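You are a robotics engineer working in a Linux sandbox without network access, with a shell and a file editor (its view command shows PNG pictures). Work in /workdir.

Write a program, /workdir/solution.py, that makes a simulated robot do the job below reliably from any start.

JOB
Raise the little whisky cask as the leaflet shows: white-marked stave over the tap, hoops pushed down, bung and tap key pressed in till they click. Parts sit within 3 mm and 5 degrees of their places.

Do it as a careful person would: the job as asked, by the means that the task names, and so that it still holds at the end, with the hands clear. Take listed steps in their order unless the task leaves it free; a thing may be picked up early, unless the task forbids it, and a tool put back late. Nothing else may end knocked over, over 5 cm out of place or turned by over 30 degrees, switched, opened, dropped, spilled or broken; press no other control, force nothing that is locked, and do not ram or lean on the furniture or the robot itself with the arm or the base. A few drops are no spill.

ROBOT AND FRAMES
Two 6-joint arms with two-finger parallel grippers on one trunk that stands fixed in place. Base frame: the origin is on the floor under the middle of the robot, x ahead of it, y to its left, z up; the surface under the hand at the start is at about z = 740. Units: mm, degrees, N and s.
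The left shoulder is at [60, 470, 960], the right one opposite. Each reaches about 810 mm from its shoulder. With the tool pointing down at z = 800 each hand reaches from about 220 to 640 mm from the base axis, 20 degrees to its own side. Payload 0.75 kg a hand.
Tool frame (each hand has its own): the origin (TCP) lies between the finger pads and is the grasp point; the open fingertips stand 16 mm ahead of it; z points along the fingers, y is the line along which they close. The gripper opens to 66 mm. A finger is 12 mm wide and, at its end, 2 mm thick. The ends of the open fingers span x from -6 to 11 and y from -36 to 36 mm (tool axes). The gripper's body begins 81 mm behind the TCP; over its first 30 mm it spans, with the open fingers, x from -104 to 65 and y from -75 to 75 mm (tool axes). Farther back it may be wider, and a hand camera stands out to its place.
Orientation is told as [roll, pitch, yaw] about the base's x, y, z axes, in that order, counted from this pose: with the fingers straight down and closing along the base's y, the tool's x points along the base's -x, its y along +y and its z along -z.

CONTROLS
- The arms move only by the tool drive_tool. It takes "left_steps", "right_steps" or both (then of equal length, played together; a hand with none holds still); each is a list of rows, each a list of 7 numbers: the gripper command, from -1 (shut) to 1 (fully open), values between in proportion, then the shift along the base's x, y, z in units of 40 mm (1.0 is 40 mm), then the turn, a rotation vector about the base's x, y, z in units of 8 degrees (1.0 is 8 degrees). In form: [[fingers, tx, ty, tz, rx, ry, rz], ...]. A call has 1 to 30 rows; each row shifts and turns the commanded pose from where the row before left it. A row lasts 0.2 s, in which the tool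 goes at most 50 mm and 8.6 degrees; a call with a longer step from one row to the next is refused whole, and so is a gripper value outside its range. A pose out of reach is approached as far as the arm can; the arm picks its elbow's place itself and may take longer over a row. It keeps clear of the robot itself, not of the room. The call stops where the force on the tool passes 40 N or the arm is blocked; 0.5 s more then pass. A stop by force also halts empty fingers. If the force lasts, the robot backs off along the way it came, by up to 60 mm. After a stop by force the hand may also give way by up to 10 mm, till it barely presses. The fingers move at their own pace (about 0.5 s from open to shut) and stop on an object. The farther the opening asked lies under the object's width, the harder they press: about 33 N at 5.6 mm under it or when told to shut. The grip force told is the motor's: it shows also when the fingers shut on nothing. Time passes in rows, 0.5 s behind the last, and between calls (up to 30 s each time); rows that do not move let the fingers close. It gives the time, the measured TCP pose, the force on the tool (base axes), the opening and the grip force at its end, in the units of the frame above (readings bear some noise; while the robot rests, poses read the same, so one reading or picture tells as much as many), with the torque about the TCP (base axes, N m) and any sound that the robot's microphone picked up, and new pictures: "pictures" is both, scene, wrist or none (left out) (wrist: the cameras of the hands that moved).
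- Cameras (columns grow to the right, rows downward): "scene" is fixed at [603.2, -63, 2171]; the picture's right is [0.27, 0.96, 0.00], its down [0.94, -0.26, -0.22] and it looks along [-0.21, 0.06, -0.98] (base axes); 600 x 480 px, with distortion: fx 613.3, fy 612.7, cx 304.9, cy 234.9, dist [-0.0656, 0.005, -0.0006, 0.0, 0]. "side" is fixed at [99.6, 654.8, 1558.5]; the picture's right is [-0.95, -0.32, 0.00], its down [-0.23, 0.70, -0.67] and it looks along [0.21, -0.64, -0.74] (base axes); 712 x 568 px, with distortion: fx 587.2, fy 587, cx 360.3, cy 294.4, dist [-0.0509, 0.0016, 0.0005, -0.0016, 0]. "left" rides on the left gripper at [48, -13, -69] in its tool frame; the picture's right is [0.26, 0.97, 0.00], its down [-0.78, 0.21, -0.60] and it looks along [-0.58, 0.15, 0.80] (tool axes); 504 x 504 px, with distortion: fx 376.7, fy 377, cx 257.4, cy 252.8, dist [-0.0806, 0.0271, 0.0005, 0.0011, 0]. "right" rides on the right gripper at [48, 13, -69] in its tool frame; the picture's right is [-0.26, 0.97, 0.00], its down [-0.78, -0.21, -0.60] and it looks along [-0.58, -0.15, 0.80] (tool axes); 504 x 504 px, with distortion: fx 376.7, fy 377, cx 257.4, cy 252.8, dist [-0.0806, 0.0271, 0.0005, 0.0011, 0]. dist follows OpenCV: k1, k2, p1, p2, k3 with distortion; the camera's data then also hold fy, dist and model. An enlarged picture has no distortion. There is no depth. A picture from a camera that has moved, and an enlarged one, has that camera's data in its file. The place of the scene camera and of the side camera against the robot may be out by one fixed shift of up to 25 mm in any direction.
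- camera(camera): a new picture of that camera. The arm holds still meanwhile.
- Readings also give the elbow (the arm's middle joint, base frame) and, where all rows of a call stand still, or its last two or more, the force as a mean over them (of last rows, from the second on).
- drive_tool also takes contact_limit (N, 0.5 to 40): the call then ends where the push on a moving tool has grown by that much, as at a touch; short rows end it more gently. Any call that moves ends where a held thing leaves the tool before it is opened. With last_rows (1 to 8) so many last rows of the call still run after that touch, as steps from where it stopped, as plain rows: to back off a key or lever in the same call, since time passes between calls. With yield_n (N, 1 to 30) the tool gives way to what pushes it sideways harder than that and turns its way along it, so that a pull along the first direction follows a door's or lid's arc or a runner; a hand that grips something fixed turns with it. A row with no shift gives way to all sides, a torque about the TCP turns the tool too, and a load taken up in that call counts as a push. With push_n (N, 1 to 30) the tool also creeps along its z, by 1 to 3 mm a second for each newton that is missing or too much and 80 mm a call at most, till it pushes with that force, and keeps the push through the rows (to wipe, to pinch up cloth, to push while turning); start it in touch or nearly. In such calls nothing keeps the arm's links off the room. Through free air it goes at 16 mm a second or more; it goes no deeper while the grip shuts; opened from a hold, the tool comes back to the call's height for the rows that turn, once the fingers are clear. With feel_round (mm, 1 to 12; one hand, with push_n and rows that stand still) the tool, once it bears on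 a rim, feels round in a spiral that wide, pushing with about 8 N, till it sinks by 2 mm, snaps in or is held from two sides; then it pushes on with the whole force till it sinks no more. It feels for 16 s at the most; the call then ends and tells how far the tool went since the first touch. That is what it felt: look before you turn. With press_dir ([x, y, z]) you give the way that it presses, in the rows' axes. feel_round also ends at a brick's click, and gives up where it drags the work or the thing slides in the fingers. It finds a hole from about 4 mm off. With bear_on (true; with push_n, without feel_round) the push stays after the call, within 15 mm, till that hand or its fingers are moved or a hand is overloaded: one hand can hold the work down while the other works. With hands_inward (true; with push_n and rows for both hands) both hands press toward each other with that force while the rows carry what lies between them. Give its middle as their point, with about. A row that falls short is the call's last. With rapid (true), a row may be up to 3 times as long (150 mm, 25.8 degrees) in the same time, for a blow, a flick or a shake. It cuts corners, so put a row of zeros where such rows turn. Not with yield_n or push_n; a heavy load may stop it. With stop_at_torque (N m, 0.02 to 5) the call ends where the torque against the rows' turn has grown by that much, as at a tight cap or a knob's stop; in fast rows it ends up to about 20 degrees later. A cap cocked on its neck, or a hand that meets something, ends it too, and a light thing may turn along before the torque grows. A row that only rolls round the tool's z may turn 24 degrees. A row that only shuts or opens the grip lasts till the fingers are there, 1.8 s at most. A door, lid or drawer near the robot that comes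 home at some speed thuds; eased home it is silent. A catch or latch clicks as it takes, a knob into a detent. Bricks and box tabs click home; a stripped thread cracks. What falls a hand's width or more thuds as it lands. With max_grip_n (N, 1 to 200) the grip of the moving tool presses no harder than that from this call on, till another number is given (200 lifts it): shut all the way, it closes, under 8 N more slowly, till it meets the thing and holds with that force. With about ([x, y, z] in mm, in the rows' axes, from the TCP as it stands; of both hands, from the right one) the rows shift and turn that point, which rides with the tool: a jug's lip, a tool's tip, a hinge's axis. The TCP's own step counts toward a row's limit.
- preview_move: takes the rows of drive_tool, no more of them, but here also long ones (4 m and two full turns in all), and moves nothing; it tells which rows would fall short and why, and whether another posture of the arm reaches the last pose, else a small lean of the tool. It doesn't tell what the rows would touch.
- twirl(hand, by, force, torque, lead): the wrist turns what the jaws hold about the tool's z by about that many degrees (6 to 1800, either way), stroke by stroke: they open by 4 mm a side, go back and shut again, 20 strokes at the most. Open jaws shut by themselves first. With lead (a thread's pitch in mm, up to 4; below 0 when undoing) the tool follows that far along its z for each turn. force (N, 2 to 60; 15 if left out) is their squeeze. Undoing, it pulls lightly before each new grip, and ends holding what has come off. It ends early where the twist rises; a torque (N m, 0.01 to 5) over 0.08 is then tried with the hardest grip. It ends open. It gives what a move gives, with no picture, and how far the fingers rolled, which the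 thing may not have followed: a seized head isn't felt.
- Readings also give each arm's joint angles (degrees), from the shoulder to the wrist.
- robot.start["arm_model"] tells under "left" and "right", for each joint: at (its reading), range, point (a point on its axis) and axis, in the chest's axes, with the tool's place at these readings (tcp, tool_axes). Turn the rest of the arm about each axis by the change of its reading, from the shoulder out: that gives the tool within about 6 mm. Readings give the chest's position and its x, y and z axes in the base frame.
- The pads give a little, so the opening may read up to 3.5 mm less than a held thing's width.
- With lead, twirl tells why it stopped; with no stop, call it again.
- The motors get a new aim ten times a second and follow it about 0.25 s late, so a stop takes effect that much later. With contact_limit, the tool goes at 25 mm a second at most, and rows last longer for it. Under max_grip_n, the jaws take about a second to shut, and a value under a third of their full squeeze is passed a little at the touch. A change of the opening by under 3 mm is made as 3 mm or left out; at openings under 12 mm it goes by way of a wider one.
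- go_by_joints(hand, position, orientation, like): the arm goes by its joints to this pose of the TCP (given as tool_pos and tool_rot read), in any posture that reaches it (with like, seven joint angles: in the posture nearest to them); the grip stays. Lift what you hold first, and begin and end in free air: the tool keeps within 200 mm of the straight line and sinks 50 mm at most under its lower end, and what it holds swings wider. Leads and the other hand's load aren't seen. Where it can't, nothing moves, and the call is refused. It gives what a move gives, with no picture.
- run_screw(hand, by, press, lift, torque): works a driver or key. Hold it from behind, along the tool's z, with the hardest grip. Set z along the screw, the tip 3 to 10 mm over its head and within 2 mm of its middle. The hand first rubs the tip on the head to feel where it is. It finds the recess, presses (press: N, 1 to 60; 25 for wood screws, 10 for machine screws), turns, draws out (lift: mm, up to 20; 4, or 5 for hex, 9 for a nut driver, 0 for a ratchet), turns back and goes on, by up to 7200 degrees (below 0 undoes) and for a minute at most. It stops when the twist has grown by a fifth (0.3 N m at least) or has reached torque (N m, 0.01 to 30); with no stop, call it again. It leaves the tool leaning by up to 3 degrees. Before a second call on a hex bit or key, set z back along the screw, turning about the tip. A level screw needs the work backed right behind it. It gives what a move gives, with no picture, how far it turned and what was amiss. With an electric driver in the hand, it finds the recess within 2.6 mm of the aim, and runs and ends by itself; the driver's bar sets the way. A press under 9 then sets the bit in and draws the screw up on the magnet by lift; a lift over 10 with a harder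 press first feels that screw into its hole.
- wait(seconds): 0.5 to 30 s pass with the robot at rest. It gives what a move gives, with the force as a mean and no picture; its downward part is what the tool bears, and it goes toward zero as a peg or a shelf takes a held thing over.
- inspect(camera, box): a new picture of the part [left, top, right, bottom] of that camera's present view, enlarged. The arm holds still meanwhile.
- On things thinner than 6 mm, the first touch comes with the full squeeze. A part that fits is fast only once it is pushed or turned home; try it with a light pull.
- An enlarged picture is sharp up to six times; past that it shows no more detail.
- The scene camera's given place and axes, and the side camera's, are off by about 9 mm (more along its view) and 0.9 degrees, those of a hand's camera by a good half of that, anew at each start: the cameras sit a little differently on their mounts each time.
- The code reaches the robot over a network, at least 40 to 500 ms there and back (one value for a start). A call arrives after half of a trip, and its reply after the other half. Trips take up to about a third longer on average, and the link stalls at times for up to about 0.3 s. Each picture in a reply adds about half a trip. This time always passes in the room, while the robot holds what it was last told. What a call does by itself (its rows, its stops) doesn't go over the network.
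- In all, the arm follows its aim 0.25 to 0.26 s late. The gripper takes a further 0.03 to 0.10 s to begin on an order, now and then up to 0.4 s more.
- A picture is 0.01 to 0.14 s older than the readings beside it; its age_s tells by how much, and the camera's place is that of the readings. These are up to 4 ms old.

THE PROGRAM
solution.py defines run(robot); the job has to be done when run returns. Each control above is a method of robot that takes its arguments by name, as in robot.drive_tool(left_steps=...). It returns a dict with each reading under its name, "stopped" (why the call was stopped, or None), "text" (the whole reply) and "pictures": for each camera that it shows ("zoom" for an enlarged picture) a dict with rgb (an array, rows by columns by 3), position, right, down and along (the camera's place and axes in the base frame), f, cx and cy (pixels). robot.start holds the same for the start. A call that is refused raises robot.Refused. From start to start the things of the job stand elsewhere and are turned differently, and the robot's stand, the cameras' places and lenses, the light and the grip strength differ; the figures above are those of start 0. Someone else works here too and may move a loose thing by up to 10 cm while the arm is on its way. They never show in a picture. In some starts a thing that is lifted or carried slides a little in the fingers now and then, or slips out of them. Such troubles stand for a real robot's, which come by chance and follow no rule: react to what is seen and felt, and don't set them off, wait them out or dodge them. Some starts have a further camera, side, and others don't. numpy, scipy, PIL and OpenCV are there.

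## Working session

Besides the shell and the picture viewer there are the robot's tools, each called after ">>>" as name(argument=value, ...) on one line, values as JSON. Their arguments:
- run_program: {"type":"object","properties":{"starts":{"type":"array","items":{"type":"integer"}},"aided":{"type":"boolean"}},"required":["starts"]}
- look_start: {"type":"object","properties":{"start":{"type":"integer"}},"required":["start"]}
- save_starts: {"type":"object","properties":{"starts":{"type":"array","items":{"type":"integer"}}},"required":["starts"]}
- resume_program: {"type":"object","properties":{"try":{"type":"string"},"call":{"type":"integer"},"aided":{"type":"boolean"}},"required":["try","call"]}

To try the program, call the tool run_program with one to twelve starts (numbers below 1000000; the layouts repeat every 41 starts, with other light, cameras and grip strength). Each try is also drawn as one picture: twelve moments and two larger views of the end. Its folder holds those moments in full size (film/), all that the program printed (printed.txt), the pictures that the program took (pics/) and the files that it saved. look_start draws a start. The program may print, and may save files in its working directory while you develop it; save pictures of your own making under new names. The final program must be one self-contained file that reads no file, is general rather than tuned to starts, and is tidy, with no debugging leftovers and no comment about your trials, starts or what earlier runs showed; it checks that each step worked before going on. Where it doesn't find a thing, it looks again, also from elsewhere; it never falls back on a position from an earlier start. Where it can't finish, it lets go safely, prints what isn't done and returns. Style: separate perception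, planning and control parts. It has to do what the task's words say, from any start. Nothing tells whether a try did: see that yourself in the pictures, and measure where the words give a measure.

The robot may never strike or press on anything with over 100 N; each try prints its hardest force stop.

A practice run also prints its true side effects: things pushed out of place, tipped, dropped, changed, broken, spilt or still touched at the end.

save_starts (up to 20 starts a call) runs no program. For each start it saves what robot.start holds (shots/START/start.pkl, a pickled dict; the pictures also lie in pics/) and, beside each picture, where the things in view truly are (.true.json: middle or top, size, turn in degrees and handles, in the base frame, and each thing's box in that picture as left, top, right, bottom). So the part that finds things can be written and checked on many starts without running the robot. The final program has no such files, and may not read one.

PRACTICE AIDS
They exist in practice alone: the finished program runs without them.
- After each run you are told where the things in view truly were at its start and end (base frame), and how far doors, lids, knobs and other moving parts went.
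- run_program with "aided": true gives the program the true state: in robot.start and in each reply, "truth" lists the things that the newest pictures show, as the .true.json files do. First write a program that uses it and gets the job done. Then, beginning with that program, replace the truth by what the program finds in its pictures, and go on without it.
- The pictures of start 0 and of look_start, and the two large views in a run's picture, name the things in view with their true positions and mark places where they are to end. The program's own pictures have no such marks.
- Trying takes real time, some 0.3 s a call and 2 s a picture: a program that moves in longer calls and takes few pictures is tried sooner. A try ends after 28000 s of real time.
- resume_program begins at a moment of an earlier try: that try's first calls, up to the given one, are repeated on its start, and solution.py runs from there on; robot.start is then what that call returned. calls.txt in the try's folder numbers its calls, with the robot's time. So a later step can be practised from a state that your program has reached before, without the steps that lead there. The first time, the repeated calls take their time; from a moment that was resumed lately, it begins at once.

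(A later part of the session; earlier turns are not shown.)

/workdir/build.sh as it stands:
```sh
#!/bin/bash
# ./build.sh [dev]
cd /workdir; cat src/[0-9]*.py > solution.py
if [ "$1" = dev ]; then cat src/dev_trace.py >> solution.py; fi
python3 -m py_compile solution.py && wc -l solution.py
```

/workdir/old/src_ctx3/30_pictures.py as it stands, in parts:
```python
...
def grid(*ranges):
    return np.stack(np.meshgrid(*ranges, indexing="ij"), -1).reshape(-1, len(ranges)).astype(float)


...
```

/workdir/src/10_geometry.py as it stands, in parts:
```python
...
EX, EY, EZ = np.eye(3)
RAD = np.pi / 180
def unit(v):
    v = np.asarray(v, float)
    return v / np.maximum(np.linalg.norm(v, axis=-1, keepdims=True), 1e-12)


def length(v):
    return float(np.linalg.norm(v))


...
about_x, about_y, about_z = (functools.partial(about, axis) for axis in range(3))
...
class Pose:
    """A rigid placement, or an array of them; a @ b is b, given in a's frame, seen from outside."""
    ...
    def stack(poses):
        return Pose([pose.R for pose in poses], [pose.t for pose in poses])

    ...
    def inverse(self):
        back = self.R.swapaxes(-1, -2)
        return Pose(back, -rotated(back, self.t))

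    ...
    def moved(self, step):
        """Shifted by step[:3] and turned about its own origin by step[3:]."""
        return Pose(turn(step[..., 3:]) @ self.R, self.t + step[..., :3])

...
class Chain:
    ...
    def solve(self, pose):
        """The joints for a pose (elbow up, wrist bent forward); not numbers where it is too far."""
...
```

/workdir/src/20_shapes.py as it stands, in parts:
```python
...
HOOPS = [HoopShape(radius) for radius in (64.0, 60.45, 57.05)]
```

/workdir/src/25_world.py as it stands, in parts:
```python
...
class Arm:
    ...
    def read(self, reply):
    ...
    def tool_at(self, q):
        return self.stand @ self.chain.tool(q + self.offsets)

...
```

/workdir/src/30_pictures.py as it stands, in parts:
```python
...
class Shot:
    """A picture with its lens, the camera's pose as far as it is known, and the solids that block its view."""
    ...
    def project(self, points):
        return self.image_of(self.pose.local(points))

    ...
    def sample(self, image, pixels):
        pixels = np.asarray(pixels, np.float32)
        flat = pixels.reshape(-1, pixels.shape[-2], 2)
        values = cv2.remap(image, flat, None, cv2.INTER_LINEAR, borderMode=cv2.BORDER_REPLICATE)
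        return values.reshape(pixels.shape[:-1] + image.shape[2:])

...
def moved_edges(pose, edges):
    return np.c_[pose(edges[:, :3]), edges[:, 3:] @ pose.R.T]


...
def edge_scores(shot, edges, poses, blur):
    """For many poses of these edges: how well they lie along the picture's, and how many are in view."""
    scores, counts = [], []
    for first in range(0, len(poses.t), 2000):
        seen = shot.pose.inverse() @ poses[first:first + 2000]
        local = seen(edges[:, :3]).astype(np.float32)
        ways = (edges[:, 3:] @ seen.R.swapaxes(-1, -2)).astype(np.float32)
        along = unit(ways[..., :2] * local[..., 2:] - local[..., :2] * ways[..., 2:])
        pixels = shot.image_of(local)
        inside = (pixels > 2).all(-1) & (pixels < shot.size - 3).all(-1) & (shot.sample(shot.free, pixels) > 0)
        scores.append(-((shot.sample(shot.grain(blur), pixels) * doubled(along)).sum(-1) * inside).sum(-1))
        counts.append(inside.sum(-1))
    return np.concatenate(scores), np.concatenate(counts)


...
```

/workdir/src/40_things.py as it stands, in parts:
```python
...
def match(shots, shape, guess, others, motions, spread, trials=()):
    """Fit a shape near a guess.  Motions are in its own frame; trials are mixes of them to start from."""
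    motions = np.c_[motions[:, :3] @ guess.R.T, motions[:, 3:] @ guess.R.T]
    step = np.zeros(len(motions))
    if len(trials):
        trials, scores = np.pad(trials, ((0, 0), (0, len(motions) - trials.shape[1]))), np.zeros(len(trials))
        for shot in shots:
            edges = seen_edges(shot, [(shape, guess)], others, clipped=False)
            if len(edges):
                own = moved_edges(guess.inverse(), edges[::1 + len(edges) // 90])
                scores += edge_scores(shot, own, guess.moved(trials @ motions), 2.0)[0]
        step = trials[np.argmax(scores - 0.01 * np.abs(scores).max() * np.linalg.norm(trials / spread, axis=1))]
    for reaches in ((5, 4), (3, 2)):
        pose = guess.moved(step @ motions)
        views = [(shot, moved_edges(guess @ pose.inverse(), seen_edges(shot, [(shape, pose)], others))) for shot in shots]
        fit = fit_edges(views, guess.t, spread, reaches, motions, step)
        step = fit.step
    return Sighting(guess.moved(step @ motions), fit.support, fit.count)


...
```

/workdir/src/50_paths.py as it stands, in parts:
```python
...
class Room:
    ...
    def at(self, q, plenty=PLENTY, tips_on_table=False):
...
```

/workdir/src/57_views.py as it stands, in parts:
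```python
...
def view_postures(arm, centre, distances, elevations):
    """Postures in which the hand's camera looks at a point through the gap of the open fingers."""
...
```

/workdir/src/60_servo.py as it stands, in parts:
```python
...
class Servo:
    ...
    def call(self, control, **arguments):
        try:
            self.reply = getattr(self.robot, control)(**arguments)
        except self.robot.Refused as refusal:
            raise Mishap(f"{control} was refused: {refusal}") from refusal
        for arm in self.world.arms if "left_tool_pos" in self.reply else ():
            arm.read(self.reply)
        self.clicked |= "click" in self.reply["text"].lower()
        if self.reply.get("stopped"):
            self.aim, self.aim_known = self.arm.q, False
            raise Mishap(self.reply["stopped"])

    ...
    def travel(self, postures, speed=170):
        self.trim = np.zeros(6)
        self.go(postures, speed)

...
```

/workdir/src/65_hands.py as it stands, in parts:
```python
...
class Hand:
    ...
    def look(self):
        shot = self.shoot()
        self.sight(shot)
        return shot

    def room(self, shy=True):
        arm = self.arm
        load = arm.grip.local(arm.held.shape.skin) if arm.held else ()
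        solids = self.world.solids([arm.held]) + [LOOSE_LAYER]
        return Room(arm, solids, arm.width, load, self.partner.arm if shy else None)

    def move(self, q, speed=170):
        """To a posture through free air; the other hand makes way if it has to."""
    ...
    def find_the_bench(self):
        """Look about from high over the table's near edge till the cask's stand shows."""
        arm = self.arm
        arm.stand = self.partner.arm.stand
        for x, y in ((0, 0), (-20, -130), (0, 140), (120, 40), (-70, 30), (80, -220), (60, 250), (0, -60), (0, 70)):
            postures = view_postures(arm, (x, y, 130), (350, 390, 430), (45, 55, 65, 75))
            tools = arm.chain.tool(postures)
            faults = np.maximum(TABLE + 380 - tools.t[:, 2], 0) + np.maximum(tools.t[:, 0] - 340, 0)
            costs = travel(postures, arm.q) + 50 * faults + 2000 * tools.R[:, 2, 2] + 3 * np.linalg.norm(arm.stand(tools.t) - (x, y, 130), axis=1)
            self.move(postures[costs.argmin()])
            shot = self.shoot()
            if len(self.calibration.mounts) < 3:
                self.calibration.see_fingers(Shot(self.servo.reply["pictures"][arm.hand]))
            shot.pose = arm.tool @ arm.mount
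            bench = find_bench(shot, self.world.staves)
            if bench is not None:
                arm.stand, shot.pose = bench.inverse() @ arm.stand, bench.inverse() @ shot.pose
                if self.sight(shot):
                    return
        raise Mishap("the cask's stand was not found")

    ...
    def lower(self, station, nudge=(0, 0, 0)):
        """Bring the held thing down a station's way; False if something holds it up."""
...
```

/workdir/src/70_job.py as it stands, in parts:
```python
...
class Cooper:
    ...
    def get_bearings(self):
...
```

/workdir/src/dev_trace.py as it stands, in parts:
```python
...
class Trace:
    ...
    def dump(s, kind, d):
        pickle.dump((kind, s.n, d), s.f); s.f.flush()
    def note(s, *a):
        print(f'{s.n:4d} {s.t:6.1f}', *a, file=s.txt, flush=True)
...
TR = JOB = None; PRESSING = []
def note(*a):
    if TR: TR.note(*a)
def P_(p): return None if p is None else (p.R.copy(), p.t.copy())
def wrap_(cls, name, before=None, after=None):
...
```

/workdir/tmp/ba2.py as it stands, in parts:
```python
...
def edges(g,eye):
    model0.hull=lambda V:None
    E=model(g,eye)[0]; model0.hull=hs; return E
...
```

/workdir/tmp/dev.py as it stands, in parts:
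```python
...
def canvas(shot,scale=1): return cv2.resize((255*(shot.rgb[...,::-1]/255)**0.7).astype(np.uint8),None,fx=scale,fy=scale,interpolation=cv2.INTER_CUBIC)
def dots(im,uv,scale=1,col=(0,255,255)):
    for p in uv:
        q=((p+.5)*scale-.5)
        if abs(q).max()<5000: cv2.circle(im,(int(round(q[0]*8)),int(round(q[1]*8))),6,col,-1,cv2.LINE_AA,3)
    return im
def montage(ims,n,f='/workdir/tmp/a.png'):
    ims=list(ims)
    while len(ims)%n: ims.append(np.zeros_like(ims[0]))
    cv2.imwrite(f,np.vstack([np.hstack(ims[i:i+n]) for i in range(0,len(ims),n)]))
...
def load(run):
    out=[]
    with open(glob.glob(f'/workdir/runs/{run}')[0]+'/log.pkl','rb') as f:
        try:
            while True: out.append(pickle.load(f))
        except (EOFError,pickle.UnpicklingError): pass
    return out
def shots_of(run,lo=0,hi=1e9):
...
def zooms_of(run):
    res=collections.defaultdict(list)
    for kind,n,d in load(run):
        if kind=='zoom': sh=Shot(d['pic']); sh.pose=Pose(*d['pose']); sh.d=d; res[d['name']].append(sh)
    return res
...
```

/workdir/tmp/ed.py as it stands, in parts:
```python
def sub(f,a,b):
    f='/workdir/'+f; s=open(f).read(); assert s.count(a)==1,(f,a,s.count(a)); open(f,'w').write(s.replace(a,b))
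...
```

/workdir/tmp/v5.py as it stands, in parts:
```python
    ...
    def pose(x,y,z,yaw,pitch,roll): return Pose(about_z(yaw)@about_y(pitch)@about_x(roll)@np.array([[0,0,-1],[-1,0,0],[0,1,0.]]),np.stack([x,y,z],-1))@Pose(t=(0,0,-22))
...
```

View /workdir/runs/015_start14/film.png

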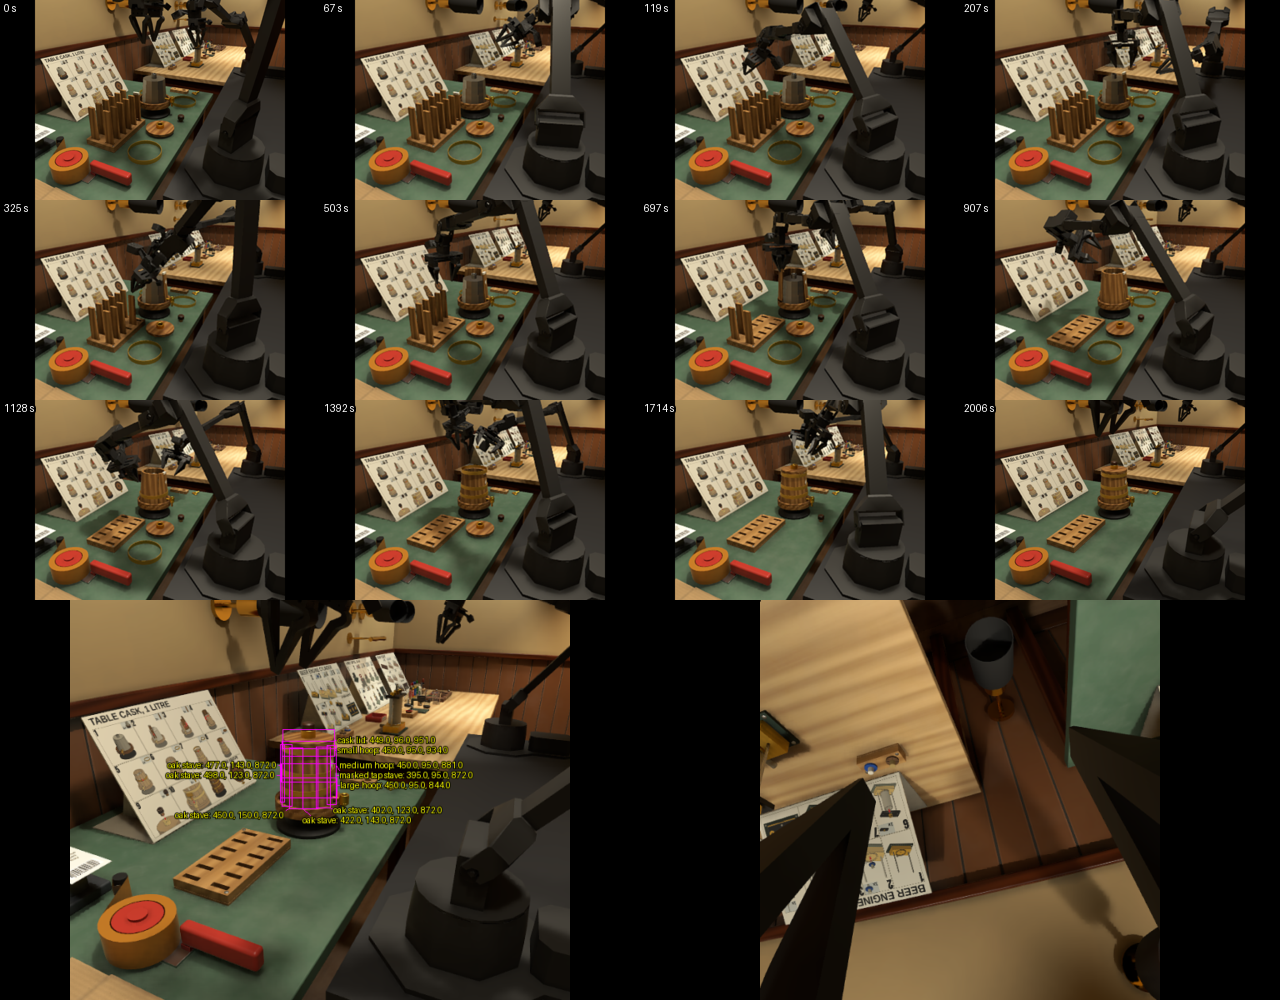

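```bash
cd /workdir; ls runs/015_start14/film | tail -4; grep -A9 -e '^ 76[0-9].*PRESS' -e '^ 7[78][0-9].*PRESS' runs/015_start14/log.txt | cut -c1-120 | grep -v look; cat > tmp/x1.py <<'E'
exec(open('/workdir/tmp/dev.py').read())
def crop(sh,c,r,k=400):
    p=sh.project(np.array([c],float))[0]; h=r*377/length(sh.pose.t-c); M=np.array([[k/2/h,0,k/2-p[0]*k/2/h],[0,k/2/h,k/2-p[1]*k/2/h]])
    up=sh.project(np.array([c],float)+EZ)[0]-p; a=np.degrees(np.arctan2(up[0],-up[1])); R=np.vstack([cv2.getRotationMatrix2D((k/2,k/2),a,1),[0,0,1]])
    M=(R@np.vstack([M,[0,0,1]]))[:2]
    return cv2.warpAffine(canvas(sh),M,(k,k),flags=cv2.INTER_CUBIC),M
if __name__=='__main__' and len(sys.argv)>2:
    S={s.n:s for s in shots_of(sys.argv[1],min(map(int,sys.argv[3:]))-3,max(map(int,sys.argv[3:])))}; *c,r=map(float,sys.argv[2].split(','))
    montage([crop(S[max(m for m in S if m<=int(n))],c,r)[0] for n in sys.argv[3:]],min(3,len(sys.argv)-3))
E
python3 tmp/x1.py 015_start14 0,0,160,95 788 790 821; ls -la runs/015_start14/log.pkl; ls tmp/*.png runs/00[1-6]*/*.png | tr '\n' ' '
```

```text
08_1128s.png
09_1392s.png
10_1714s.png
11_2006s.png
 764 1606.1  PRESS [6.1, 3.4, -28.0] at [-48.6, -25.6, 205.4] 25.0
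 765 1607.7    pressing [399.8, 71.9, 956.8] F [3.4, -7.3, 11.3] w 0.0
 766 1609.2    pressing [399.7, 72.2, 956.6] F [-0.4, -3.1, 13.9] w 0.0
 767 1610.8    pressing [399.7, 72.3, 956.5] F [1.8, -5.8, 18.6] w 0.0
 768 1612.3    pressing [399.7, 72.2, 956.5] F [-0.7, -1.7, 19.8] w 0.0
 769 1613.7    pressing [399.3, 72.4, 956.8] F [4.8, -7.4, 5.5] w 0.0
 769 1613.7  pressed to [-49.4, -24.9, 201.9] click False
 770 1615.4    line left err [-2.4, 1.8, 0.1] F [-4.3, 5.9, -2.2] w 0.0
 771 1618.0    travel left 1 err [-0.8, 1.4, 2.6] q [-61, 27, 59, 26, 87, -109]
--
 779 1636.7  PRESS [-6.0, -3.6, -28.0] at [47.4, 31.4, 202.9] 20.8
 780 1638.2    pressing [499.3, 134.3, 958.9] F [9.7, -5.1, 12.3] w 0.0
 781 1639.8    pressing [499.2, 134.5, 958.9] F [7.9, -3.5, 15.8] w 0.0
 782 1641.3    pressing [499.2, 134.7, 958.8] F [6.2, -1.9, 18.7] w 0.0
 783 1642.9    pressing [499.3, 135.2, 959.0] F [5.7, -3.0, 20.2] w 0.0
 784 1644.2    pressing [499.0, 135.4, 959.1] F [7.0, -4.1, 4.4] w 0.0
 784 1644.2  pressed to [46.8, 32.9, 202.9] click False
 785 1646.0    line left err [-0.5, 3.4, -0.4] F [-5.5, 3.2, -1.3] w 0.0
 786 1650.0    travel left 1 err [-1.9, 2.4, -1.5] q [-21, 25, 70, -40, 87, 26]
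-rw-r--r-- 1 agent agent 16351709 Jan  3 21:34 runs/015_start14/log.pkl
runs/004_start2/film.png runs/005_start2/film.png runs/006_start2/film.png tmp/a.png tmp/b.png tmp/c.png tmp/m0.png tmp/m12.png tmp/m18.png tmp/m24.png tmp/m30.png tmp/m36.png tmp/m6.png tmp/o00.png tmp/o01.png tmp/o02.png tmp/o03.png tmp/o04.png tmp/o05.png tmp/o06.png tmp/o07.png tmp/o08.png tmp/o09.png tmp/o10.png tmp/o11.png 
```

View /workdir/tmp/a.png

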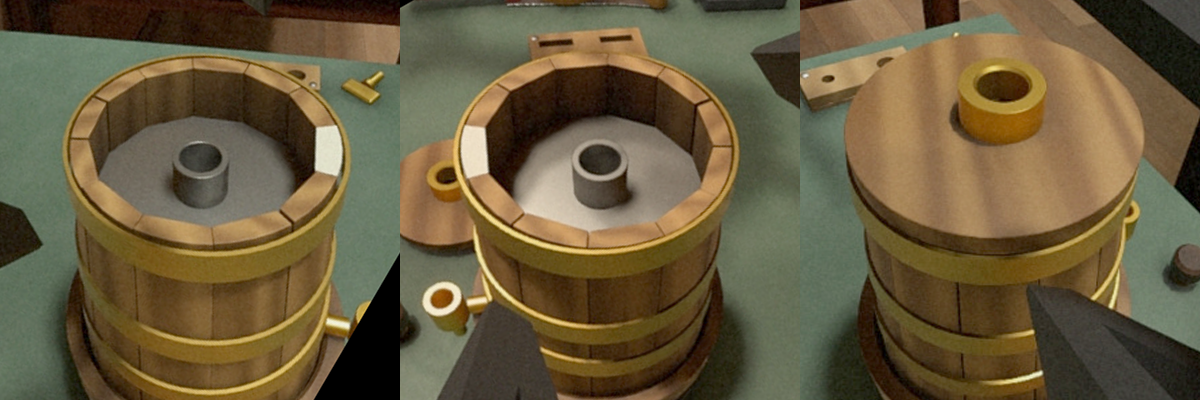

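```bash
cd /workdir; python3 - <<'E'
import cv2,numpy as np,glob
ims=[]
for f in ['start0/pics/000_side.png','start0/pics/000_left.png','start0/pics/000_right.png','runs/015_start14/film.png','runs/015_start2/film.png','runs/015_start7/film.png']:
    im=cv2.imread(f); m=(im[...,0]>200)&(im[...,2]>200)&(im[...,1]<80); print(f,im.shape,m.sum())
    if m.sum()>20:
        ys,xs=np.nonzero(m); cx,cy=int(np.median(xs)),int(np.median(ys)); print(xs.min(),xs.max(),ys.min(),ys.max())
        ims.append(cv2.resize(cv2.getRectSubPix(im,(130,130),(cx,cy)),None,fx=4,fy=4,interpolation=cv2.INTER_NEAREST))
cv2.imwrite('tmp/a.png',np.hstack(ims[:3]))
E
ls pics start0 | head
```

```text
start0/pics/000_side.png (568, 712, 3) 2755
213 433 192 516
start0/pics/000_left.png (504, 504, 3) 3566
209 503 0 282
start0/pics/000_right.png (504, 504, 3) 739
154 503 0 301
runs/015_start14/film.png (1000, 1280, 3) 221
277 338 729 808
runs/015_start2/film.png (1000, 1280, 3) 608
181 1144 645 939
runs/015_start7/film.png (1000, 1280, 3) 256
240 1086 614 865
pics:

start0:
pics
```

View /workdir/tmp/a.png

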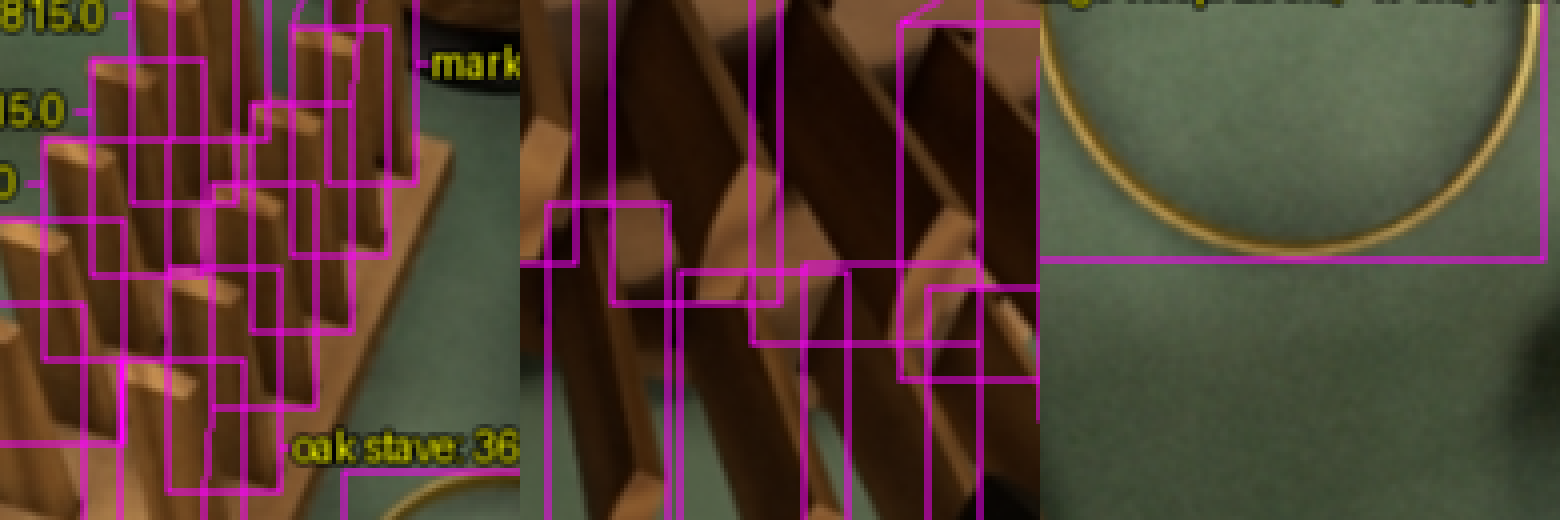

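```bash
cd /workdir; find runs -name '*.png' | grep -v '/015_' | grep -v film.png | head -30; ls runs | head -12; python3 - <<'E'
import pickle
d=pickle.load(open('/workdir/runs/006_start2/log.pkl','rb'))
print(type(d),len(d)); 
for x in d[:40]:
    r=x[-1] if isinstance(x,(tuple,list)) else x
    print([ (k,v['rgb'].shape) for k,v in r['pictures'].items()] if isinstance(r,dict) and 'pictures' in r else type(r),end=' ')
E
```

```text
runs/003_start1/pics/000_scene.png
003_start1
004_start2
005_start2
006_start2
007_start1
007_start10
007_start2
007_start6
008_start1
008_start2
008_start6
009_start1
<class 'list'> 32
[('right', (504, 504, 3))] [('zoom', (504, 504, 3))] [('right', (504, 504, 3))] [('zoom', (504, 504, 3))] [('right', (504, 504, 3))] [('zoom', (504, 504, 3))] [('right', (504, 504, 3))] [('zoom', (504, 504, 3))] [('right', (504, 504, 3))] [('zoom', (504, 504, 3))] [('right', (504, 504, 3))] [('zoom', (504, 504, 3))] [('right', (504, 504, 3))] [('zoom', (504, 504, 3))] [('right', (504, 504, 3))] [('zoom', (504, 504, 3))] [('right', (504, 504, 3))] [('zoom', (504, 504, 3))] [('left', (504, 504, 3))] [('zoom', (504, 504, 3))] [('left', (504, 504, 3))] [('zoom', (504, 504, 3))] [('left', (504, 504, 3))] [('zoom', (504, 504, 3))] [('left', (504, 504, 3))] [('zoom', (504, 504, 3))] [('left', (504, 504, 3))] [('zoom', (504, 504, 3))] [('left', (504, 504, 3))] [('zoom', (504, 504, 3))] [('right', (504, 504, 3))] [('zoom', (504, 504, 3))] 
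```

```bash
cd /workdir; python3 - <<'E'
exec(open('tmp/ed.py').read())
sub('src/65_hands.py','''            shot.pose = arm.tool @ arm.mount
            bench''','''            shot.pose, shot.blockers = arm.tool @ arm.mount, []
            bench''')
sub('src/30_pictures.py','''    scores, counts = [], []
''','''    if not len(edges):
        return np.zeros((2, len(poses.t)))
    scores, counts = [], []
''')
sub('src/40_things.py','''            if len(edges):
                own = moved_edges(guess.inverse(), edges[::1 + len(edges) // 90])
                scores += edge_scores(shot, own, guess.moved(trials @ motions), 2.0)[0]
''','''            own = moved_edges(guess.inverse(), edges[::1 + len(edges) // 90])
            scores += edge_scores(shot, own, guess.moved(trials @ motions), 2.0)[0]
''')
sub('src/60_servo.py','''"click" in self.reply["text"].lower()''','''any(word in self.reply["text"].partition("heard:")[2].split("\\n")[0] for word in ("click", "snap"))''')
E
cat > src/dev_extra.py <<'E'
def dev_work(job):
    FOOT=[]
    wrap_(None,'find_leaflet',after=lambda s,p: FOOT.append(p))
    job.get_bearings(); sheet=FOOT[0]@Pose(about_y(29.3)); hand=list(job.hands.values())[1]; arm=hand.arm
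    c=sheet((0,0,140)); Q=view_postures(arm,c,(280,320,360),(30,40,50)); Q=Q[hand.room(shy=False).at(Q)>30]
    eyes=(arm.tool_at(Q)@arm.mount).t; cost=unit(eyes-c)@sheet.R[:,0]*10+travel(Q,arm.q)/3000+(eyes[:,2]<330)*5
    hand.move(Q[cost.argmin()]); sh=hand.look()
    for y in (-158,-53,53,158):
        for z in (48,135,222):
            px=sh.project(sheet(grid([0],(y-56,y+56),(z-50,z+50)))); lo,hi=px.min(0),px.max(0); m=(lo+hi)/2; h=(hi-lo).max()/2
            try: r=TR.inspect(camera=arm.hand,box=[int(v) for v in np.clip([m[0]-h,m[1]-h,m[0]+h,m[1]+h],0,503)])
            except Exception as e: note(e); continue
            z_=Shot(r['pictures']['zoom']); pose=sh.pose@Shot(sh.pic).pose.inverse()@z_.pose
            TR.dump('zoom',dict(name=(y,z),pic=r['pictures']['zoom'],pose=P_(sheet.inverse()@pose)))
E
./build.sh dev; python3 - <<'E'
exec(open('/workdir/tmp/dev.py').read())
print([d['reply'].keys() for k,n,d in load('015_start14') if k=='call' and n==866])
E
grep -v -e '   travel' -e '  look .*True' -e '   settle' -e '   line' -e shut runs/015_start7/log.txt | sed -n '/before raising/,$p' | cut -c1-140 | head -60
```

```text
2411 solution.py
[dict_keys(['stopped', 'time_s', 'left_tool_pos', 'left_tool_rot', 'left_ft_force', 'left_moment', 'left_gripper_width', 'left_gripper_force', 'left_joint angles', 'left_elbow', 'right_tool_pos', 'right_tool_rot', 'right_ft_force', 'right_moment', 'right_gripper_width', 'right_gripper_force', 'right_joint angles', 'right_elbow', "left joints allow a turn about the tool's z of", 'chest position', 'chest axes', 'heard'])]
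  96  211.3 CHECKPOINT before raising the staves
  96  211.3 TAKE left stave0>0 grip 19 slant 20 [11.0, 135.9, 5.0] yaw 0 tilt 0
  98  215.9  at_rest stave0>0 1 sup 0.76 n 37 c 1.00 [10.9, 135.8, 5.0] yaw -0 tilt 0 TRUE-seen [0.1, 0.2, -0.0] tilt 0
 108  247.9  in_fingers 2 sup 0.74 n 62 c 1.00 [-0.2, 0.3, 0.8, 0.2, 0.3, -0.4] TRUE-seen [0.5, 0.5, -0.8] tilt 3
 117  264.4  lowered True [0.3, -3.0, 0.7, -0.3, -0.3, -0.5]
 121  269.6  at_rest stave0>0 1 sup 0.66 n 29 c 1.00 home[0.8, -0.0, 0.0, 0.0, 0.0, 0.8] TRUE-seen [-0.6, 0.7, -0.4] tilt 5
 121  269.6 TAKE left stave10>5 grip 17 slant 25 [11.0, 320.9, 5.0] yaw 0 tilt 0
 124  281.8  at_rest stave10>5 1 sup 1.00 n 28 c 1.00 [11.0, 320.9, 5.0] yaw -0 tilt 0 TRUE-seen [-0.0, -0.0, 0.0] tilt 0
 134  311.9  in_fingers 2 sup 0.83 n 54 c 1.00 [1.5, -1.1, 0.0, -0.4, -1.5, 0.3] TRUE-seen [-0.2, 1.3, -0.6] tilt 3
 143  326.9  lowered True [1.3, -1.6, 0.1, 0.2, -0.3, 0.1]
 147  332.0  at_rest stave10>5 1 sup 0.73 n 26 c 1.00 home[-61.5, 59.8, 5.2, 0.0, 7.8, -90.8] TRUE-seen [-0.4, 0.8, -0.3] tilt 5
 147  332.0 TAKE right stave10>5 grip 11 slant 40 home[-61.5, 59.8, 5.2, 0.0, 7.8, -90.8]
 151  348.5  at_rest stave10>5 1 sup 0.78 n 37 c 1.00 home[-61.5, 59.5, 5.2, 0.0, 7.8, -91.0] TRUE-seen [-0.7, 0.9, -0.3] tilt 5
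 165  383.3  in_fingers 2 sup 0.81 n 57 c 1.00 [0.4, 0.9, 0.7, 0.4, -0.0, -0.8] TRUE-seen [0.1, 0.9, -0.4] tilt 3
 174  397.7  lowered True [0.4, 1.2, 0.5, 0.3, 0.1, -0.2]
 178  403.0  at_rest stave10>5 1 sup 0.75 n 36 c 1.00 home[1.4, -0.1, -0.0, -0.1, 0.0, -0.7] TRUE-seen [0.3, 0.4, -0.3] tilt 5
 178  403.0 TAKE left stave4>4 grip 14 slant 30 [11.0, 209.9, 5.0] yaw 0 tilt 0
 180  410.2  at_rest stave4>4 1 sup 0.90 n 29 c 1.00 [11.0, 209.9, 5.0] yaw 0 tilt 0 TRUE-seen [0.1, 0.1, -0.0] tilt 0
 194  446.8  in_fingers 2 sup 0.79 n 53 c 1.00 [-0.6, 0.1, -2.0, 0.2, 0.1, 0.2] TRUE-seen [0.7, 0.7, -0.6] tilt 3
 201  458.5  lowered True [1.6, -2.5, 0.1, -0.1, -0.2, -0.3]
 205  463.6  at_rest stave4>4 1 sup 0.93 n 27 c 1.00 home[-52.2, 28.7, 2.6, 0.1, 5.2, -60.4] TRUE-seen [-0.1, 1.2, -0.4] tilt 5
 205  463.6 TAKE right stave4>4 grip 12 slant 35 home[-52.2, 28.7, 2.6, 0.1, 5.2, -60.4]
 208  477.9  at_rest stave4>4 1 sup 0.72 n 29 c 1.00 home[-52.2, 28.7, 2.6, 0.1, 5.2, -60.6] TRUE-seen [-0.1, 1.1, -0.4] tilt 5
 221  507.2  in_fingers 2 sup 0.91 n 64 c 1.00 [-0.7, 0.3, 0.5, 0.1, 0.4, -0.4] TRUE-seen [0.1, 1.3, -0.1] tilt 3
 226  517.4  lowered True [-0.7, 0.1, 0.3, 0.1, 0.1, 0.0]
 230  522.7  at_rest stave10>5 1 sup 1.00 n 24 c 1.00 home[1.5, 0.0, 0.0, -0.1, 0.0, -0.0] TRUE-seen [0.4, 1.2, -0.3] tilt 5
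 230  522.7  at_rest stave4>4 1 sup 0.86 n 29 c 1.00 home[-0.8, -0.1, -0.0, -0.1, -0.0, 0.2] TRUE-seen [-0.0, 1.3, -0.3] tilt 5
 230  522.7 TAKE left stave2>3 grip 170 slant 50 [11.0, 172.9, 5.0] yaw 0 tilt 0
 233  534.6  at_rest stave2>3 1 sup 0.92 n 25 c 1.00 [11.1, 172.9, 5.1] yaw -0 tilt 0 TRUE-seen [-0.2, 0.0, -0.1] tilt 0
 244  562.9  in_fingers 2 sup 0.78 n 46 c 1.00 [0.4, -1.5, -0.1, -0.5, -0.4, 0.5] TRUE-seen [-0.3, 1.5, -0.4] tilt 3
 252  576.5  lowered True [1.5, -2.1, 0.4, 0.0, -0.0, -0.4]
 256  581.8  at_rest stave4>4 1 sup 0.95 n 19 c 1.00 home[0.6, -0.1, 0.1, 0.1, 0.0, 0.6] TRUE-seen [0.7, 1.7, -0.4] tilt 5
 256  581.8  at_rest stave2>3 1 sup 0.72 n 25 c 1.00 home[1.5, -0.3, 0.0, 0.4, 0.0, -0.3] TRUE-seen [0.4, 1.1, -0.4] tilt 5
 256  581.8 TAKE left stave6>6 grip 97 slant 35 [11.0, 246.9, 5.0] yaw 0 tilt 0
 259  593.5  at_rest stave6>6 1 sup 0.97 n 37 c 1.00 [11.0, 246.9, 5.0] yaw 0 tilt 0 TRUE-seen [0.0, -0.0, -0.0] tilt 0
 268  615.3  in_fingers 2 sup 0.78 n 60 c 1.00 [0.2, 0.1, -3.9, 0.1, 0.5, -0.0] TRUE-seen [-0.6, 1.4, -2.0] tilt 4
 276  628.6  lowered False [0.2, -2.5, 5.2, -0.2, 1.3, -0.5]
 281  635.7   look right False miss 0.0 doubt 0.4
 281  635.7  in_fingers 2 sup 0.78 n 67 c 1.00 [3.0, 0.8, -1.7, 0.3, -1.0, 0.7] TRUE-seen [0.3, -0.5, -0.5] tilt 3
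 290  650.7  lowered True [1.3, -2.1, 0.5, 0.1, 0.0, -0.1]
 294  655.7  at_rest stave10>5 1 sup 0.87 n 23 c 1.00 home[-3.6, -0.5, -0.3, 5.1, 0.0, -0.8] TRUE-seen [0.0, 1.1, -0.4] tilt 0
 294  655.7  at_rest stave6>6 1 sup 0.87 n 30 c 1.00 home[-3.6, -0.1, 0.1, 0.0, -0.0, -0.6] TRUE-seen [-0.5, 0.5, -0.5] tilt 5
 294  655.7 TAKE left stave6>6 grip 43 slant 40 home[-3.6, -0.1, 0.1, 0.0, -0.0, -0.6]
 296  658.3  at_rest stave6>6 1 sup 0.83 n 29 c 1.00 home[-3.5, -0.1, 0.1, 0.0, -0.0, -0.5] TRUE-seen [-0.5, 0.5, -0.5] tilt 5
 309  679.5  in_fingers 2 sup 0.71 n 66 c 1.00 [2.1, 0.8, 6.7, 0.4, -1.2, 0.3] TRUE-seen [0.1, -0.1, -7.3] tilt 3
 319  695.5  lowered False [0.1, -3.9, 6.8, -0.4, 1.6, 0.2]
 324  701.1  in_fingers 2 sup 0.80 n 60 c 1.00 [0.8, -0.1, -6.6, -0.0, 0.1, 0.3] TRUE-seen [-0.1, 0.5, -0.4] tilt 3
 335  718.8  lowered True [0.1, -1.9, 0.3, -0.0, 0.4, 0.1]
 339  723.9  at_rest stave10>5 1 sup 0.83 n 23 c 1.00 home[-3.2, -0.5, -0.3, 5.0, 0.0, -1.1] TRUE-seen [-0.1, 0.7, -0.3] tilt 0
 339  723.9  at_rest stave6>6 1 sup 0.72 n 29 c 1.00 home[-1.6, 0.0, 0.1, -0.1, -0.0, 0.1] TRUE-seen [0.7, 0.5, -0.4] tilt 5
 339  723.9 STROKE right az -33 slant 25
 344  739.1 TAKE left stave8>10 grip 40 slant 35 [11.0, 283.9, 5.0] yaw 0 tilt 0
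 346  745.5  at_rest stave8>10 1 sup 0.89 n 45 c 1.00 [11.1, 283.9, 5.0] yaw 0 tilt 0 TRUE-seen [-0.2, -0.0, -0.0] tilt 0
 361  783.7  in_fingers 2 sup 0.78 n 46 c 1.00 [0.9, 0.1, 0.8, 0.0, -0.4, -0.0] TRUE-seen [0.5, 1.1, -1.4] tilt 3
 372  802.5  lowered False [-0.6, 0.8, 4.5, 0.6, 0.5, -0.3]
 377  808.4  in_fingers 2 sup 0.65 n 48 c 1.00 [1.3, -0.9, -3.4, -0.3, -0.5, -0.3] TRUE-seen [1.3, -0.1, 2.0] tilt 3
 387  825.4  lowered True [-0.2, 0.9, 3.5, 0.5, 0.3, -0.3]
 391  830.6  at_rest stave8>10 1 sup 0.92 n 36 c 1.00 home[-0.8, -0.3, -0.0, -0.3, 0.0, 0.8] TRUE-seen [0.0, 1.5, -0.3] tilt 5
 391  830.6 TAKE left stave5>2 grip 14 slant 30 [75.0, 209.9, 5.0] yaw 0 tilt 0
 396  850.3  at_rest stave5>2 1 sup 0.90 n 30 c 1.00 [74.9, 209.8, 5.0] yaw 0 tilt 0 TRUE-seen [0.1, 0.1, 0.0] tilt 0
```

>>> run_program(starts=[2], aided=true)

```text
start 2: the program ran to its end; ended at 57 s after 35 calls; force stops 0; side effects: none; picture: runs/016_start2/film.png
truly, at the start (base frame, mm): marked tap stave middle [411.0, 130.0, 815.0], turned 0.0 degrees; oak stave middle [475.0, 315.0, 815.0], turned 0.0 degrees; oak stave middle [475.0, 278.0, 815.0], turned 0.0 degrees; oak stave middle [475.0, 241.0, 815.0], turned 0.0 degrees; oak stave middle [475.0, 204.0, 815.0], turned 0.0 degrees; oak stave middle [475.0, 167.0, 815.0], turned 0.0 degrees; oak stave middle [475.0, 130.0, 815.0], turned 0.0 degrees; oak stave middle [411.0, 315.0, 815.0], turned 0.0 degrees; oak stave middle [411.0, 278.0, 815.0], turned 0.0 degrees; oak stave middle [411.0, 241.0, 815.0], turned 0.0 degrees; oak stave middle [411.0, 204.0, 815.0], turned 0.0 degrees; oak stave middle [411.0, 167.0, 815.0], turned 0.0 degrees; large hoop middle [359.0, -194.0, 747.0], turned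 78.0 degrees; medium hoop middle [532.0, -196.0, 747.0], turned 21.0 degrees; small hoop middle [293.0, 317.0, 747.0], turned 0.0 degrees; cask lid middle [299.0, 151.0, 757.0], turned 95.0 degrees
truly, at the end (base frame, mm): marked tap stave middle [411.0, 130.0, 815.0], turned 0.0 degrees; oak stave middle [475.0, 315.0, 815.0], turned 0.0 degrees; oak stave middle [475.0, 278.0, 815.0], turned 0.0 degrees; oak stave middle [475.0, 241.0, 815.0], turned 0.0 degrees; oak stave middle [475.0, 204.0, 815.0], turned 0.0 degrees; oak stave middle [475.0, 167.0, 815.0], turned 0.0 degrees; oak stave middle [475.0, 130.0, 815.0], turned 0.0 degrees; oak stave middle [411.0, 315.0, 815.0], turned 0.0 degrees; oak stave middle [411.0, 278.0, 815.0], turned 0.0 degrees; oak stave middle [411.0, 241.0, 815.0], turned 0.0 degrees; oak stave middle [411.0, 204.0, 815.0], turned 0.0 degrees; oak stave middle [411.0, 167.0, 815.0], turned 0.0 degrees; large hoop middle [359.0, -194.0, 747.0], turned 78.0 degrees; medium hoop middle [532.0, -196.0, 747.0], turned 21.0 degrees; small hoop middle [293.0, 317.0, 747.0], turned 0.0 degrees; cask lid middle [299.0, 151.0, 757.0], turned 95.0 degrees
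calls 35 sim 56.2 real 36
```

```bash
cd /workdir; mv src/dev_extra.py old/dev_extra_leaflet.py; cat > tmp/l1.py <<'E'
exec(open('/workdir/tmp/dev.py').read())
Z=zooms_of('016_start2')
def panel(y,z,res=.2,h=(53,46)):
    sh=Z[(y,z)][0]; zs=np.arange(z+h[1],z-h[1],-res); ys=np.arange(y+h[0],y-h[0],-res); P=grid([0],zs,ys)[:,[0,2,1]]
    return cv2.remap(sh.rgb[...,::-1].copy(),sh.project(P).reshape(len(zs),len(ys),2).astype(np.float32),None,cv2.INTER_CUBIC)
if __name__=='__main__':
    print(list(Z)); montage([panel(y,z,.3) for z in (135,48) for y in (158,53,-53,-158)],4)
E
python3 tmp/l1.py;  grep -v -e '   travel' -e '  look .*True' -e '   settle' -e '   line' -e shut runs/015_start7/log.txt | sed -n '/^ 396/,$p' | cut -c1-140 | head -32; python3 - <<'E'
exec(open('/workdir/tmp/dev.py').read())
print([d['reply']['heard'] for k,n,d in load('015_start14') if k=='call' and 'heard' in d['reply']])
E
```

```text
[(-158, 48), (-158, 135), (-158, 222), (-53, 48), (-53, 135), (-53, 222), (53, 48), (53, 135), (53, 222), (158, 48), (158, 135), (158, 222)]
 396  850.3  at_rest stave5>2 1 sup 0.90 n 30 c 1.00 [74.9, 209.8, 5.0] yaw 0 tilt 0 TRUE-seen [0.1, 0.1, 0.0] tilt 0
 409  879.7  in_fingers 2 sup 0.82 n 51 c 1.00 [-6.7, 0.3, 0.6, 0.2, 3.0, -0.1] TRUE-seen [0.2, 0.7, -0.5] tilt 4
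 419  895.4  lowered True [2.3, -2.1, 0.4, 0.0, -0.1, -0.2]
 423  900.6  at_rest stave2>3 1 sup 0.87 n 31 c 1.00 home[1.1, -0.6, -0.4, 5.1, -0.0, 0.9] TRUE-seen [0.9, 1.1, -0.3] tilt 0
 423  900.6  at_rest stave5>2 1 sup 1.00 n 27 c 1.00 home[2.5, -0.1, 0.0, 0.0, 0.0, -0.1] TRUE-seen [0.6, 1.2, -0.4] tilt 5
 423  900.6 STROKE right az -89 slant 15
 429  924.2 TAKE left stave3>1 grip 18 slant 20 [75.0, 172.9, 5.0] yaw 0 tilt 0
 431  929.5  at_rest stave3>1 1 sup 0.95 n 43 c 1.00 [75.0, 172.9, 5.0] yaw -0 tilt 0 TRUE-seen [0.0, 0.1, 0.0] tilt 0
 445  967.0  in_fingers 2 sup 0.89 n 70 c 1.00 [1.0, 0.7, 0.3, 0.3, -1.4, -0.5] TRUE-seen [-0.1, 0.9, -0.2] tilt 3
 457  985.2  lowered False [2.5, -2.2, 5.3, 0.7, -2.0, 0.0]
 462  991.8  in_fingers 2 sup 0.88 n 66 c 1.00 [-0.9, -1.1, 0.3, -0.3, 0.3, -0.2] TRUE-seen [1.0, 0.6, -1.1] tilt 3
 472 1007.5  lowered False [2.5, -0.7, 27.0, 0.5, -1.7, -0.4]
 477 1013.0  in_fingers 2 sup 0.91 n 66 c 1.00 [0.6, 0.2, -0.4, 0.1, -0.2, -0.2] TRUE-seen [0.8, 0.7, -0.7] tilt 3
 488 1030.0  lowered False [1.5, -2.5, 5.5, -0.4, -0.1, -0.5]
 493 1036.1  in_fingers 2 sup 0.89 n 66 c 1.00 [-0.8, -0.2, 0.3, -0.1, 0.3, -0.2] TRUE-seen [0.3, 0.5, -0.8] tilt 3
 501 1048.3  lowered False [3.4, -2.2, 26.0, 0.7, -1.6, 0.1]
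 506 1053.9  in_fingers 2 sup 0.90 n 67 c 1.00 [0.1, 0.5, 0.1, 0.2, -0.1, 0.1] TRUE-seen [0.7, 1.3, -0.4] tilt 3
 514 1066.1  lowered False [1.6, 1.8, 26.5, 0.7, -1.9, -0.2]
 519 1071.8  in_fingers 2 sup 0.90 n 67 c 1.00 [0.1, -0.0, -0.1, -0.0, 0.1, 0.0] TRUE-seen [0.3, 1.4, -0.6] tilt 3
 525 1083.0  lowered False [2.8, -2.8, 4.6, 0.5, -1.8, 0.0]
 527 1086.5 MISHAP the stave does not go down
 532 1102.6  lowered False [11.7, -7.4, 17.1, -1.0, -2.0, -0.8]
 540 1120.8  at_rest stave3>1 2 sup 0.18 n 104 c 1.00 BAD [74.8, 172.7, 5.0] yaw 1 tilt 2 TRUE-seen [0.2, -34.4, 0.0] tilt 0
 545 1133.3  at_rest stave3>1 2 sup 0.39 n 66 c 1.00 BAD home[-3.0, -0.1, -0.0, 0.4, -0.0, -0.0] TRUE-seen [-12.0, 27.3, -0.4] tilt 0
 545 1133.3 SEARCH ['stave3>1']
 571 1201.3   look right False miss 0.0 doubt 0.4
 573 1205.7   look right False miss 0.0 doubt 0.3
 575 1208.8   look right False miss 0.0 doubt 0.4
 587 1231.7   look right False miss 0.0 doubt 0.4
 593 1245.2   look left False miss 0.0 doubt 0.3
 599 1256.6   look left False miss 0.0 doubt 0.3
 608 1278.7 MISHAP the stave was not found
['snap']
```

View /workdir/tmp/a.png

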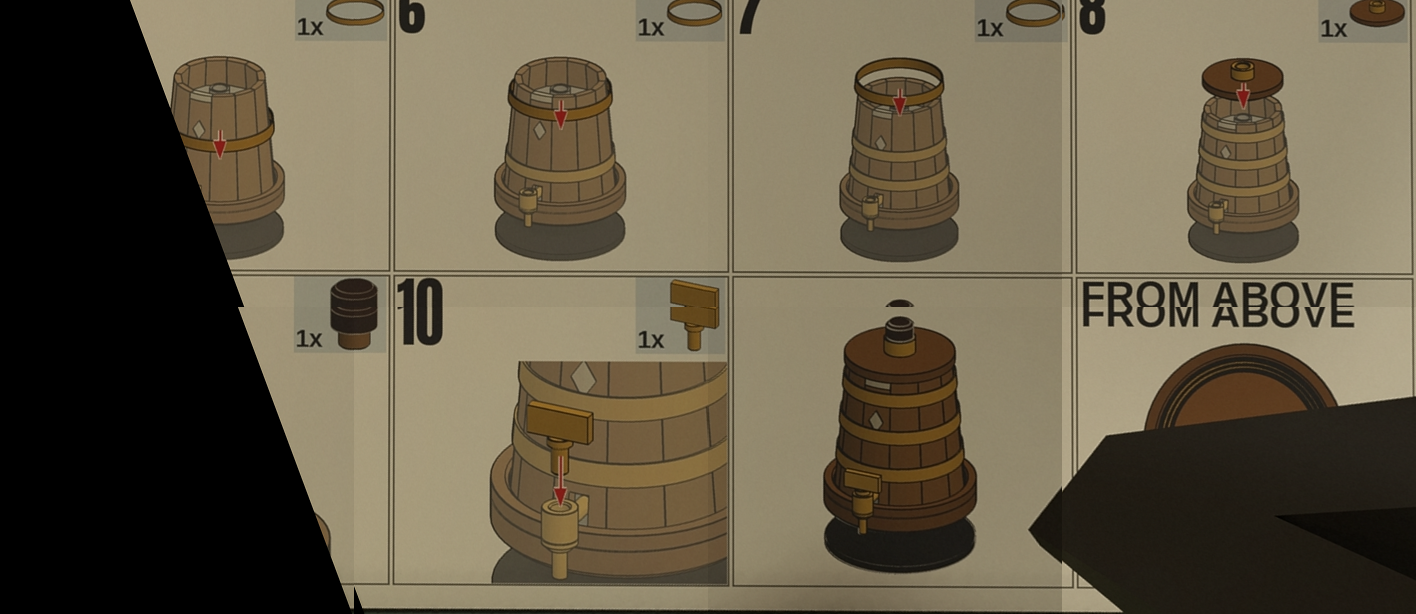

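```bash
cd /workdir; cat > tmp/l2.py <<'E'
exec(open('/workdir/tmp/l1.py').read().split("if __name__")[0])
im=panel(-53,48,.12,(30,44)); sh=Shot(dict(rgb=im[...,::-1],f=1,cx=0,cy=0,right=EX,down=EY,along=EZ,position=np.zeros(3)))
def arcs(p):
    s,e,u,v,sh_,zl,zm,zs,lid,k=p; out=[]
    def arc(r,z,a0,a1):
        a=np.linspace(a0,a1,int(abs(a1-a0)*r/200)+3)*RAD; x,d=r*np.sin(a),r*np.cos(a); y=z*np.cos(e*RAD)-d*np.sin(e*RAD); w=1+k/1e4*(d*np.cos(e*RAD)+(z-120)*np.sin(e*RAD))
        out.append(np.c_[u+s*w*x+sh_*(y-110)/100,v-s*w*(y-110)+sh_*x/100])
    arc(77.1,71.9,-5,110); arc(77.1,71.9,-110,-50); arc(77.1,46.6,-15,85); arc(68.7,71.9,-5,80)
    arc(55.8,lid+18.2,-160,160); arc(55.8,lid+8.4,-80,80); arc(15.8,lid+18.2,-80,80)
    for z,h in zip((zl,zm,zs),HOOPS): arc(h.radius+.85,z,-10,80); arc(h.top_radius+.85,z+14,-10,80)
    return out
p=np.array([2.48,26,218,385,0,95,135,174,193.5,0.]); prior=np.array([0,0,0,0,.1,0,0,0,0,1.])
for reach in (25,20,14,10,8,6,5,4,4,4):
    A=arcs(p); px=np.vstack(A); t=unit(np.vstack([np.gradient(a,axis=0) for a in A])); nr=np.c_[-t[:,1],t[:,0]]
    st=np.arange(-reach,reach+.1,.5); prof=sh.sample(cv2.Laplacian(cv2.GaussianBlur(sh.tone.mean(2),(0,0),1.5),cv2.CV_32F),px[:,None]+nr[:,None]*st[None,:,None]); off=st[(prof*np.exp(-.5*(st/reach)**2)).argmax(1)]
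    J=np.stack([((np.vstack(arcs(p+1e-3*d))-px)*nr).sum(1)*1e3 for d in np.eye(len(p))],1); d=0*p
    for sc in (reach,reach/2,reach/3):
        w=1/(1+((off-J@d)/sc)**2)**2; d=np.linalg.solve(J.T@(J*w[:,None])+np.diag(prior+1e-3),J.T@(w*off)-prior*p)
    p+=d
print(p,np.median(np.abs(off)))
c=canvas(sh); montage([c.copy(),dots(c,np.vstack(arcs(p)))],2)
E
python3 tmp/l2.py
```

```text
[  2.49  25.41 222.88 383.86   0.96  95.41 130.56 174.83 193.6   -1.42] 2.5
```

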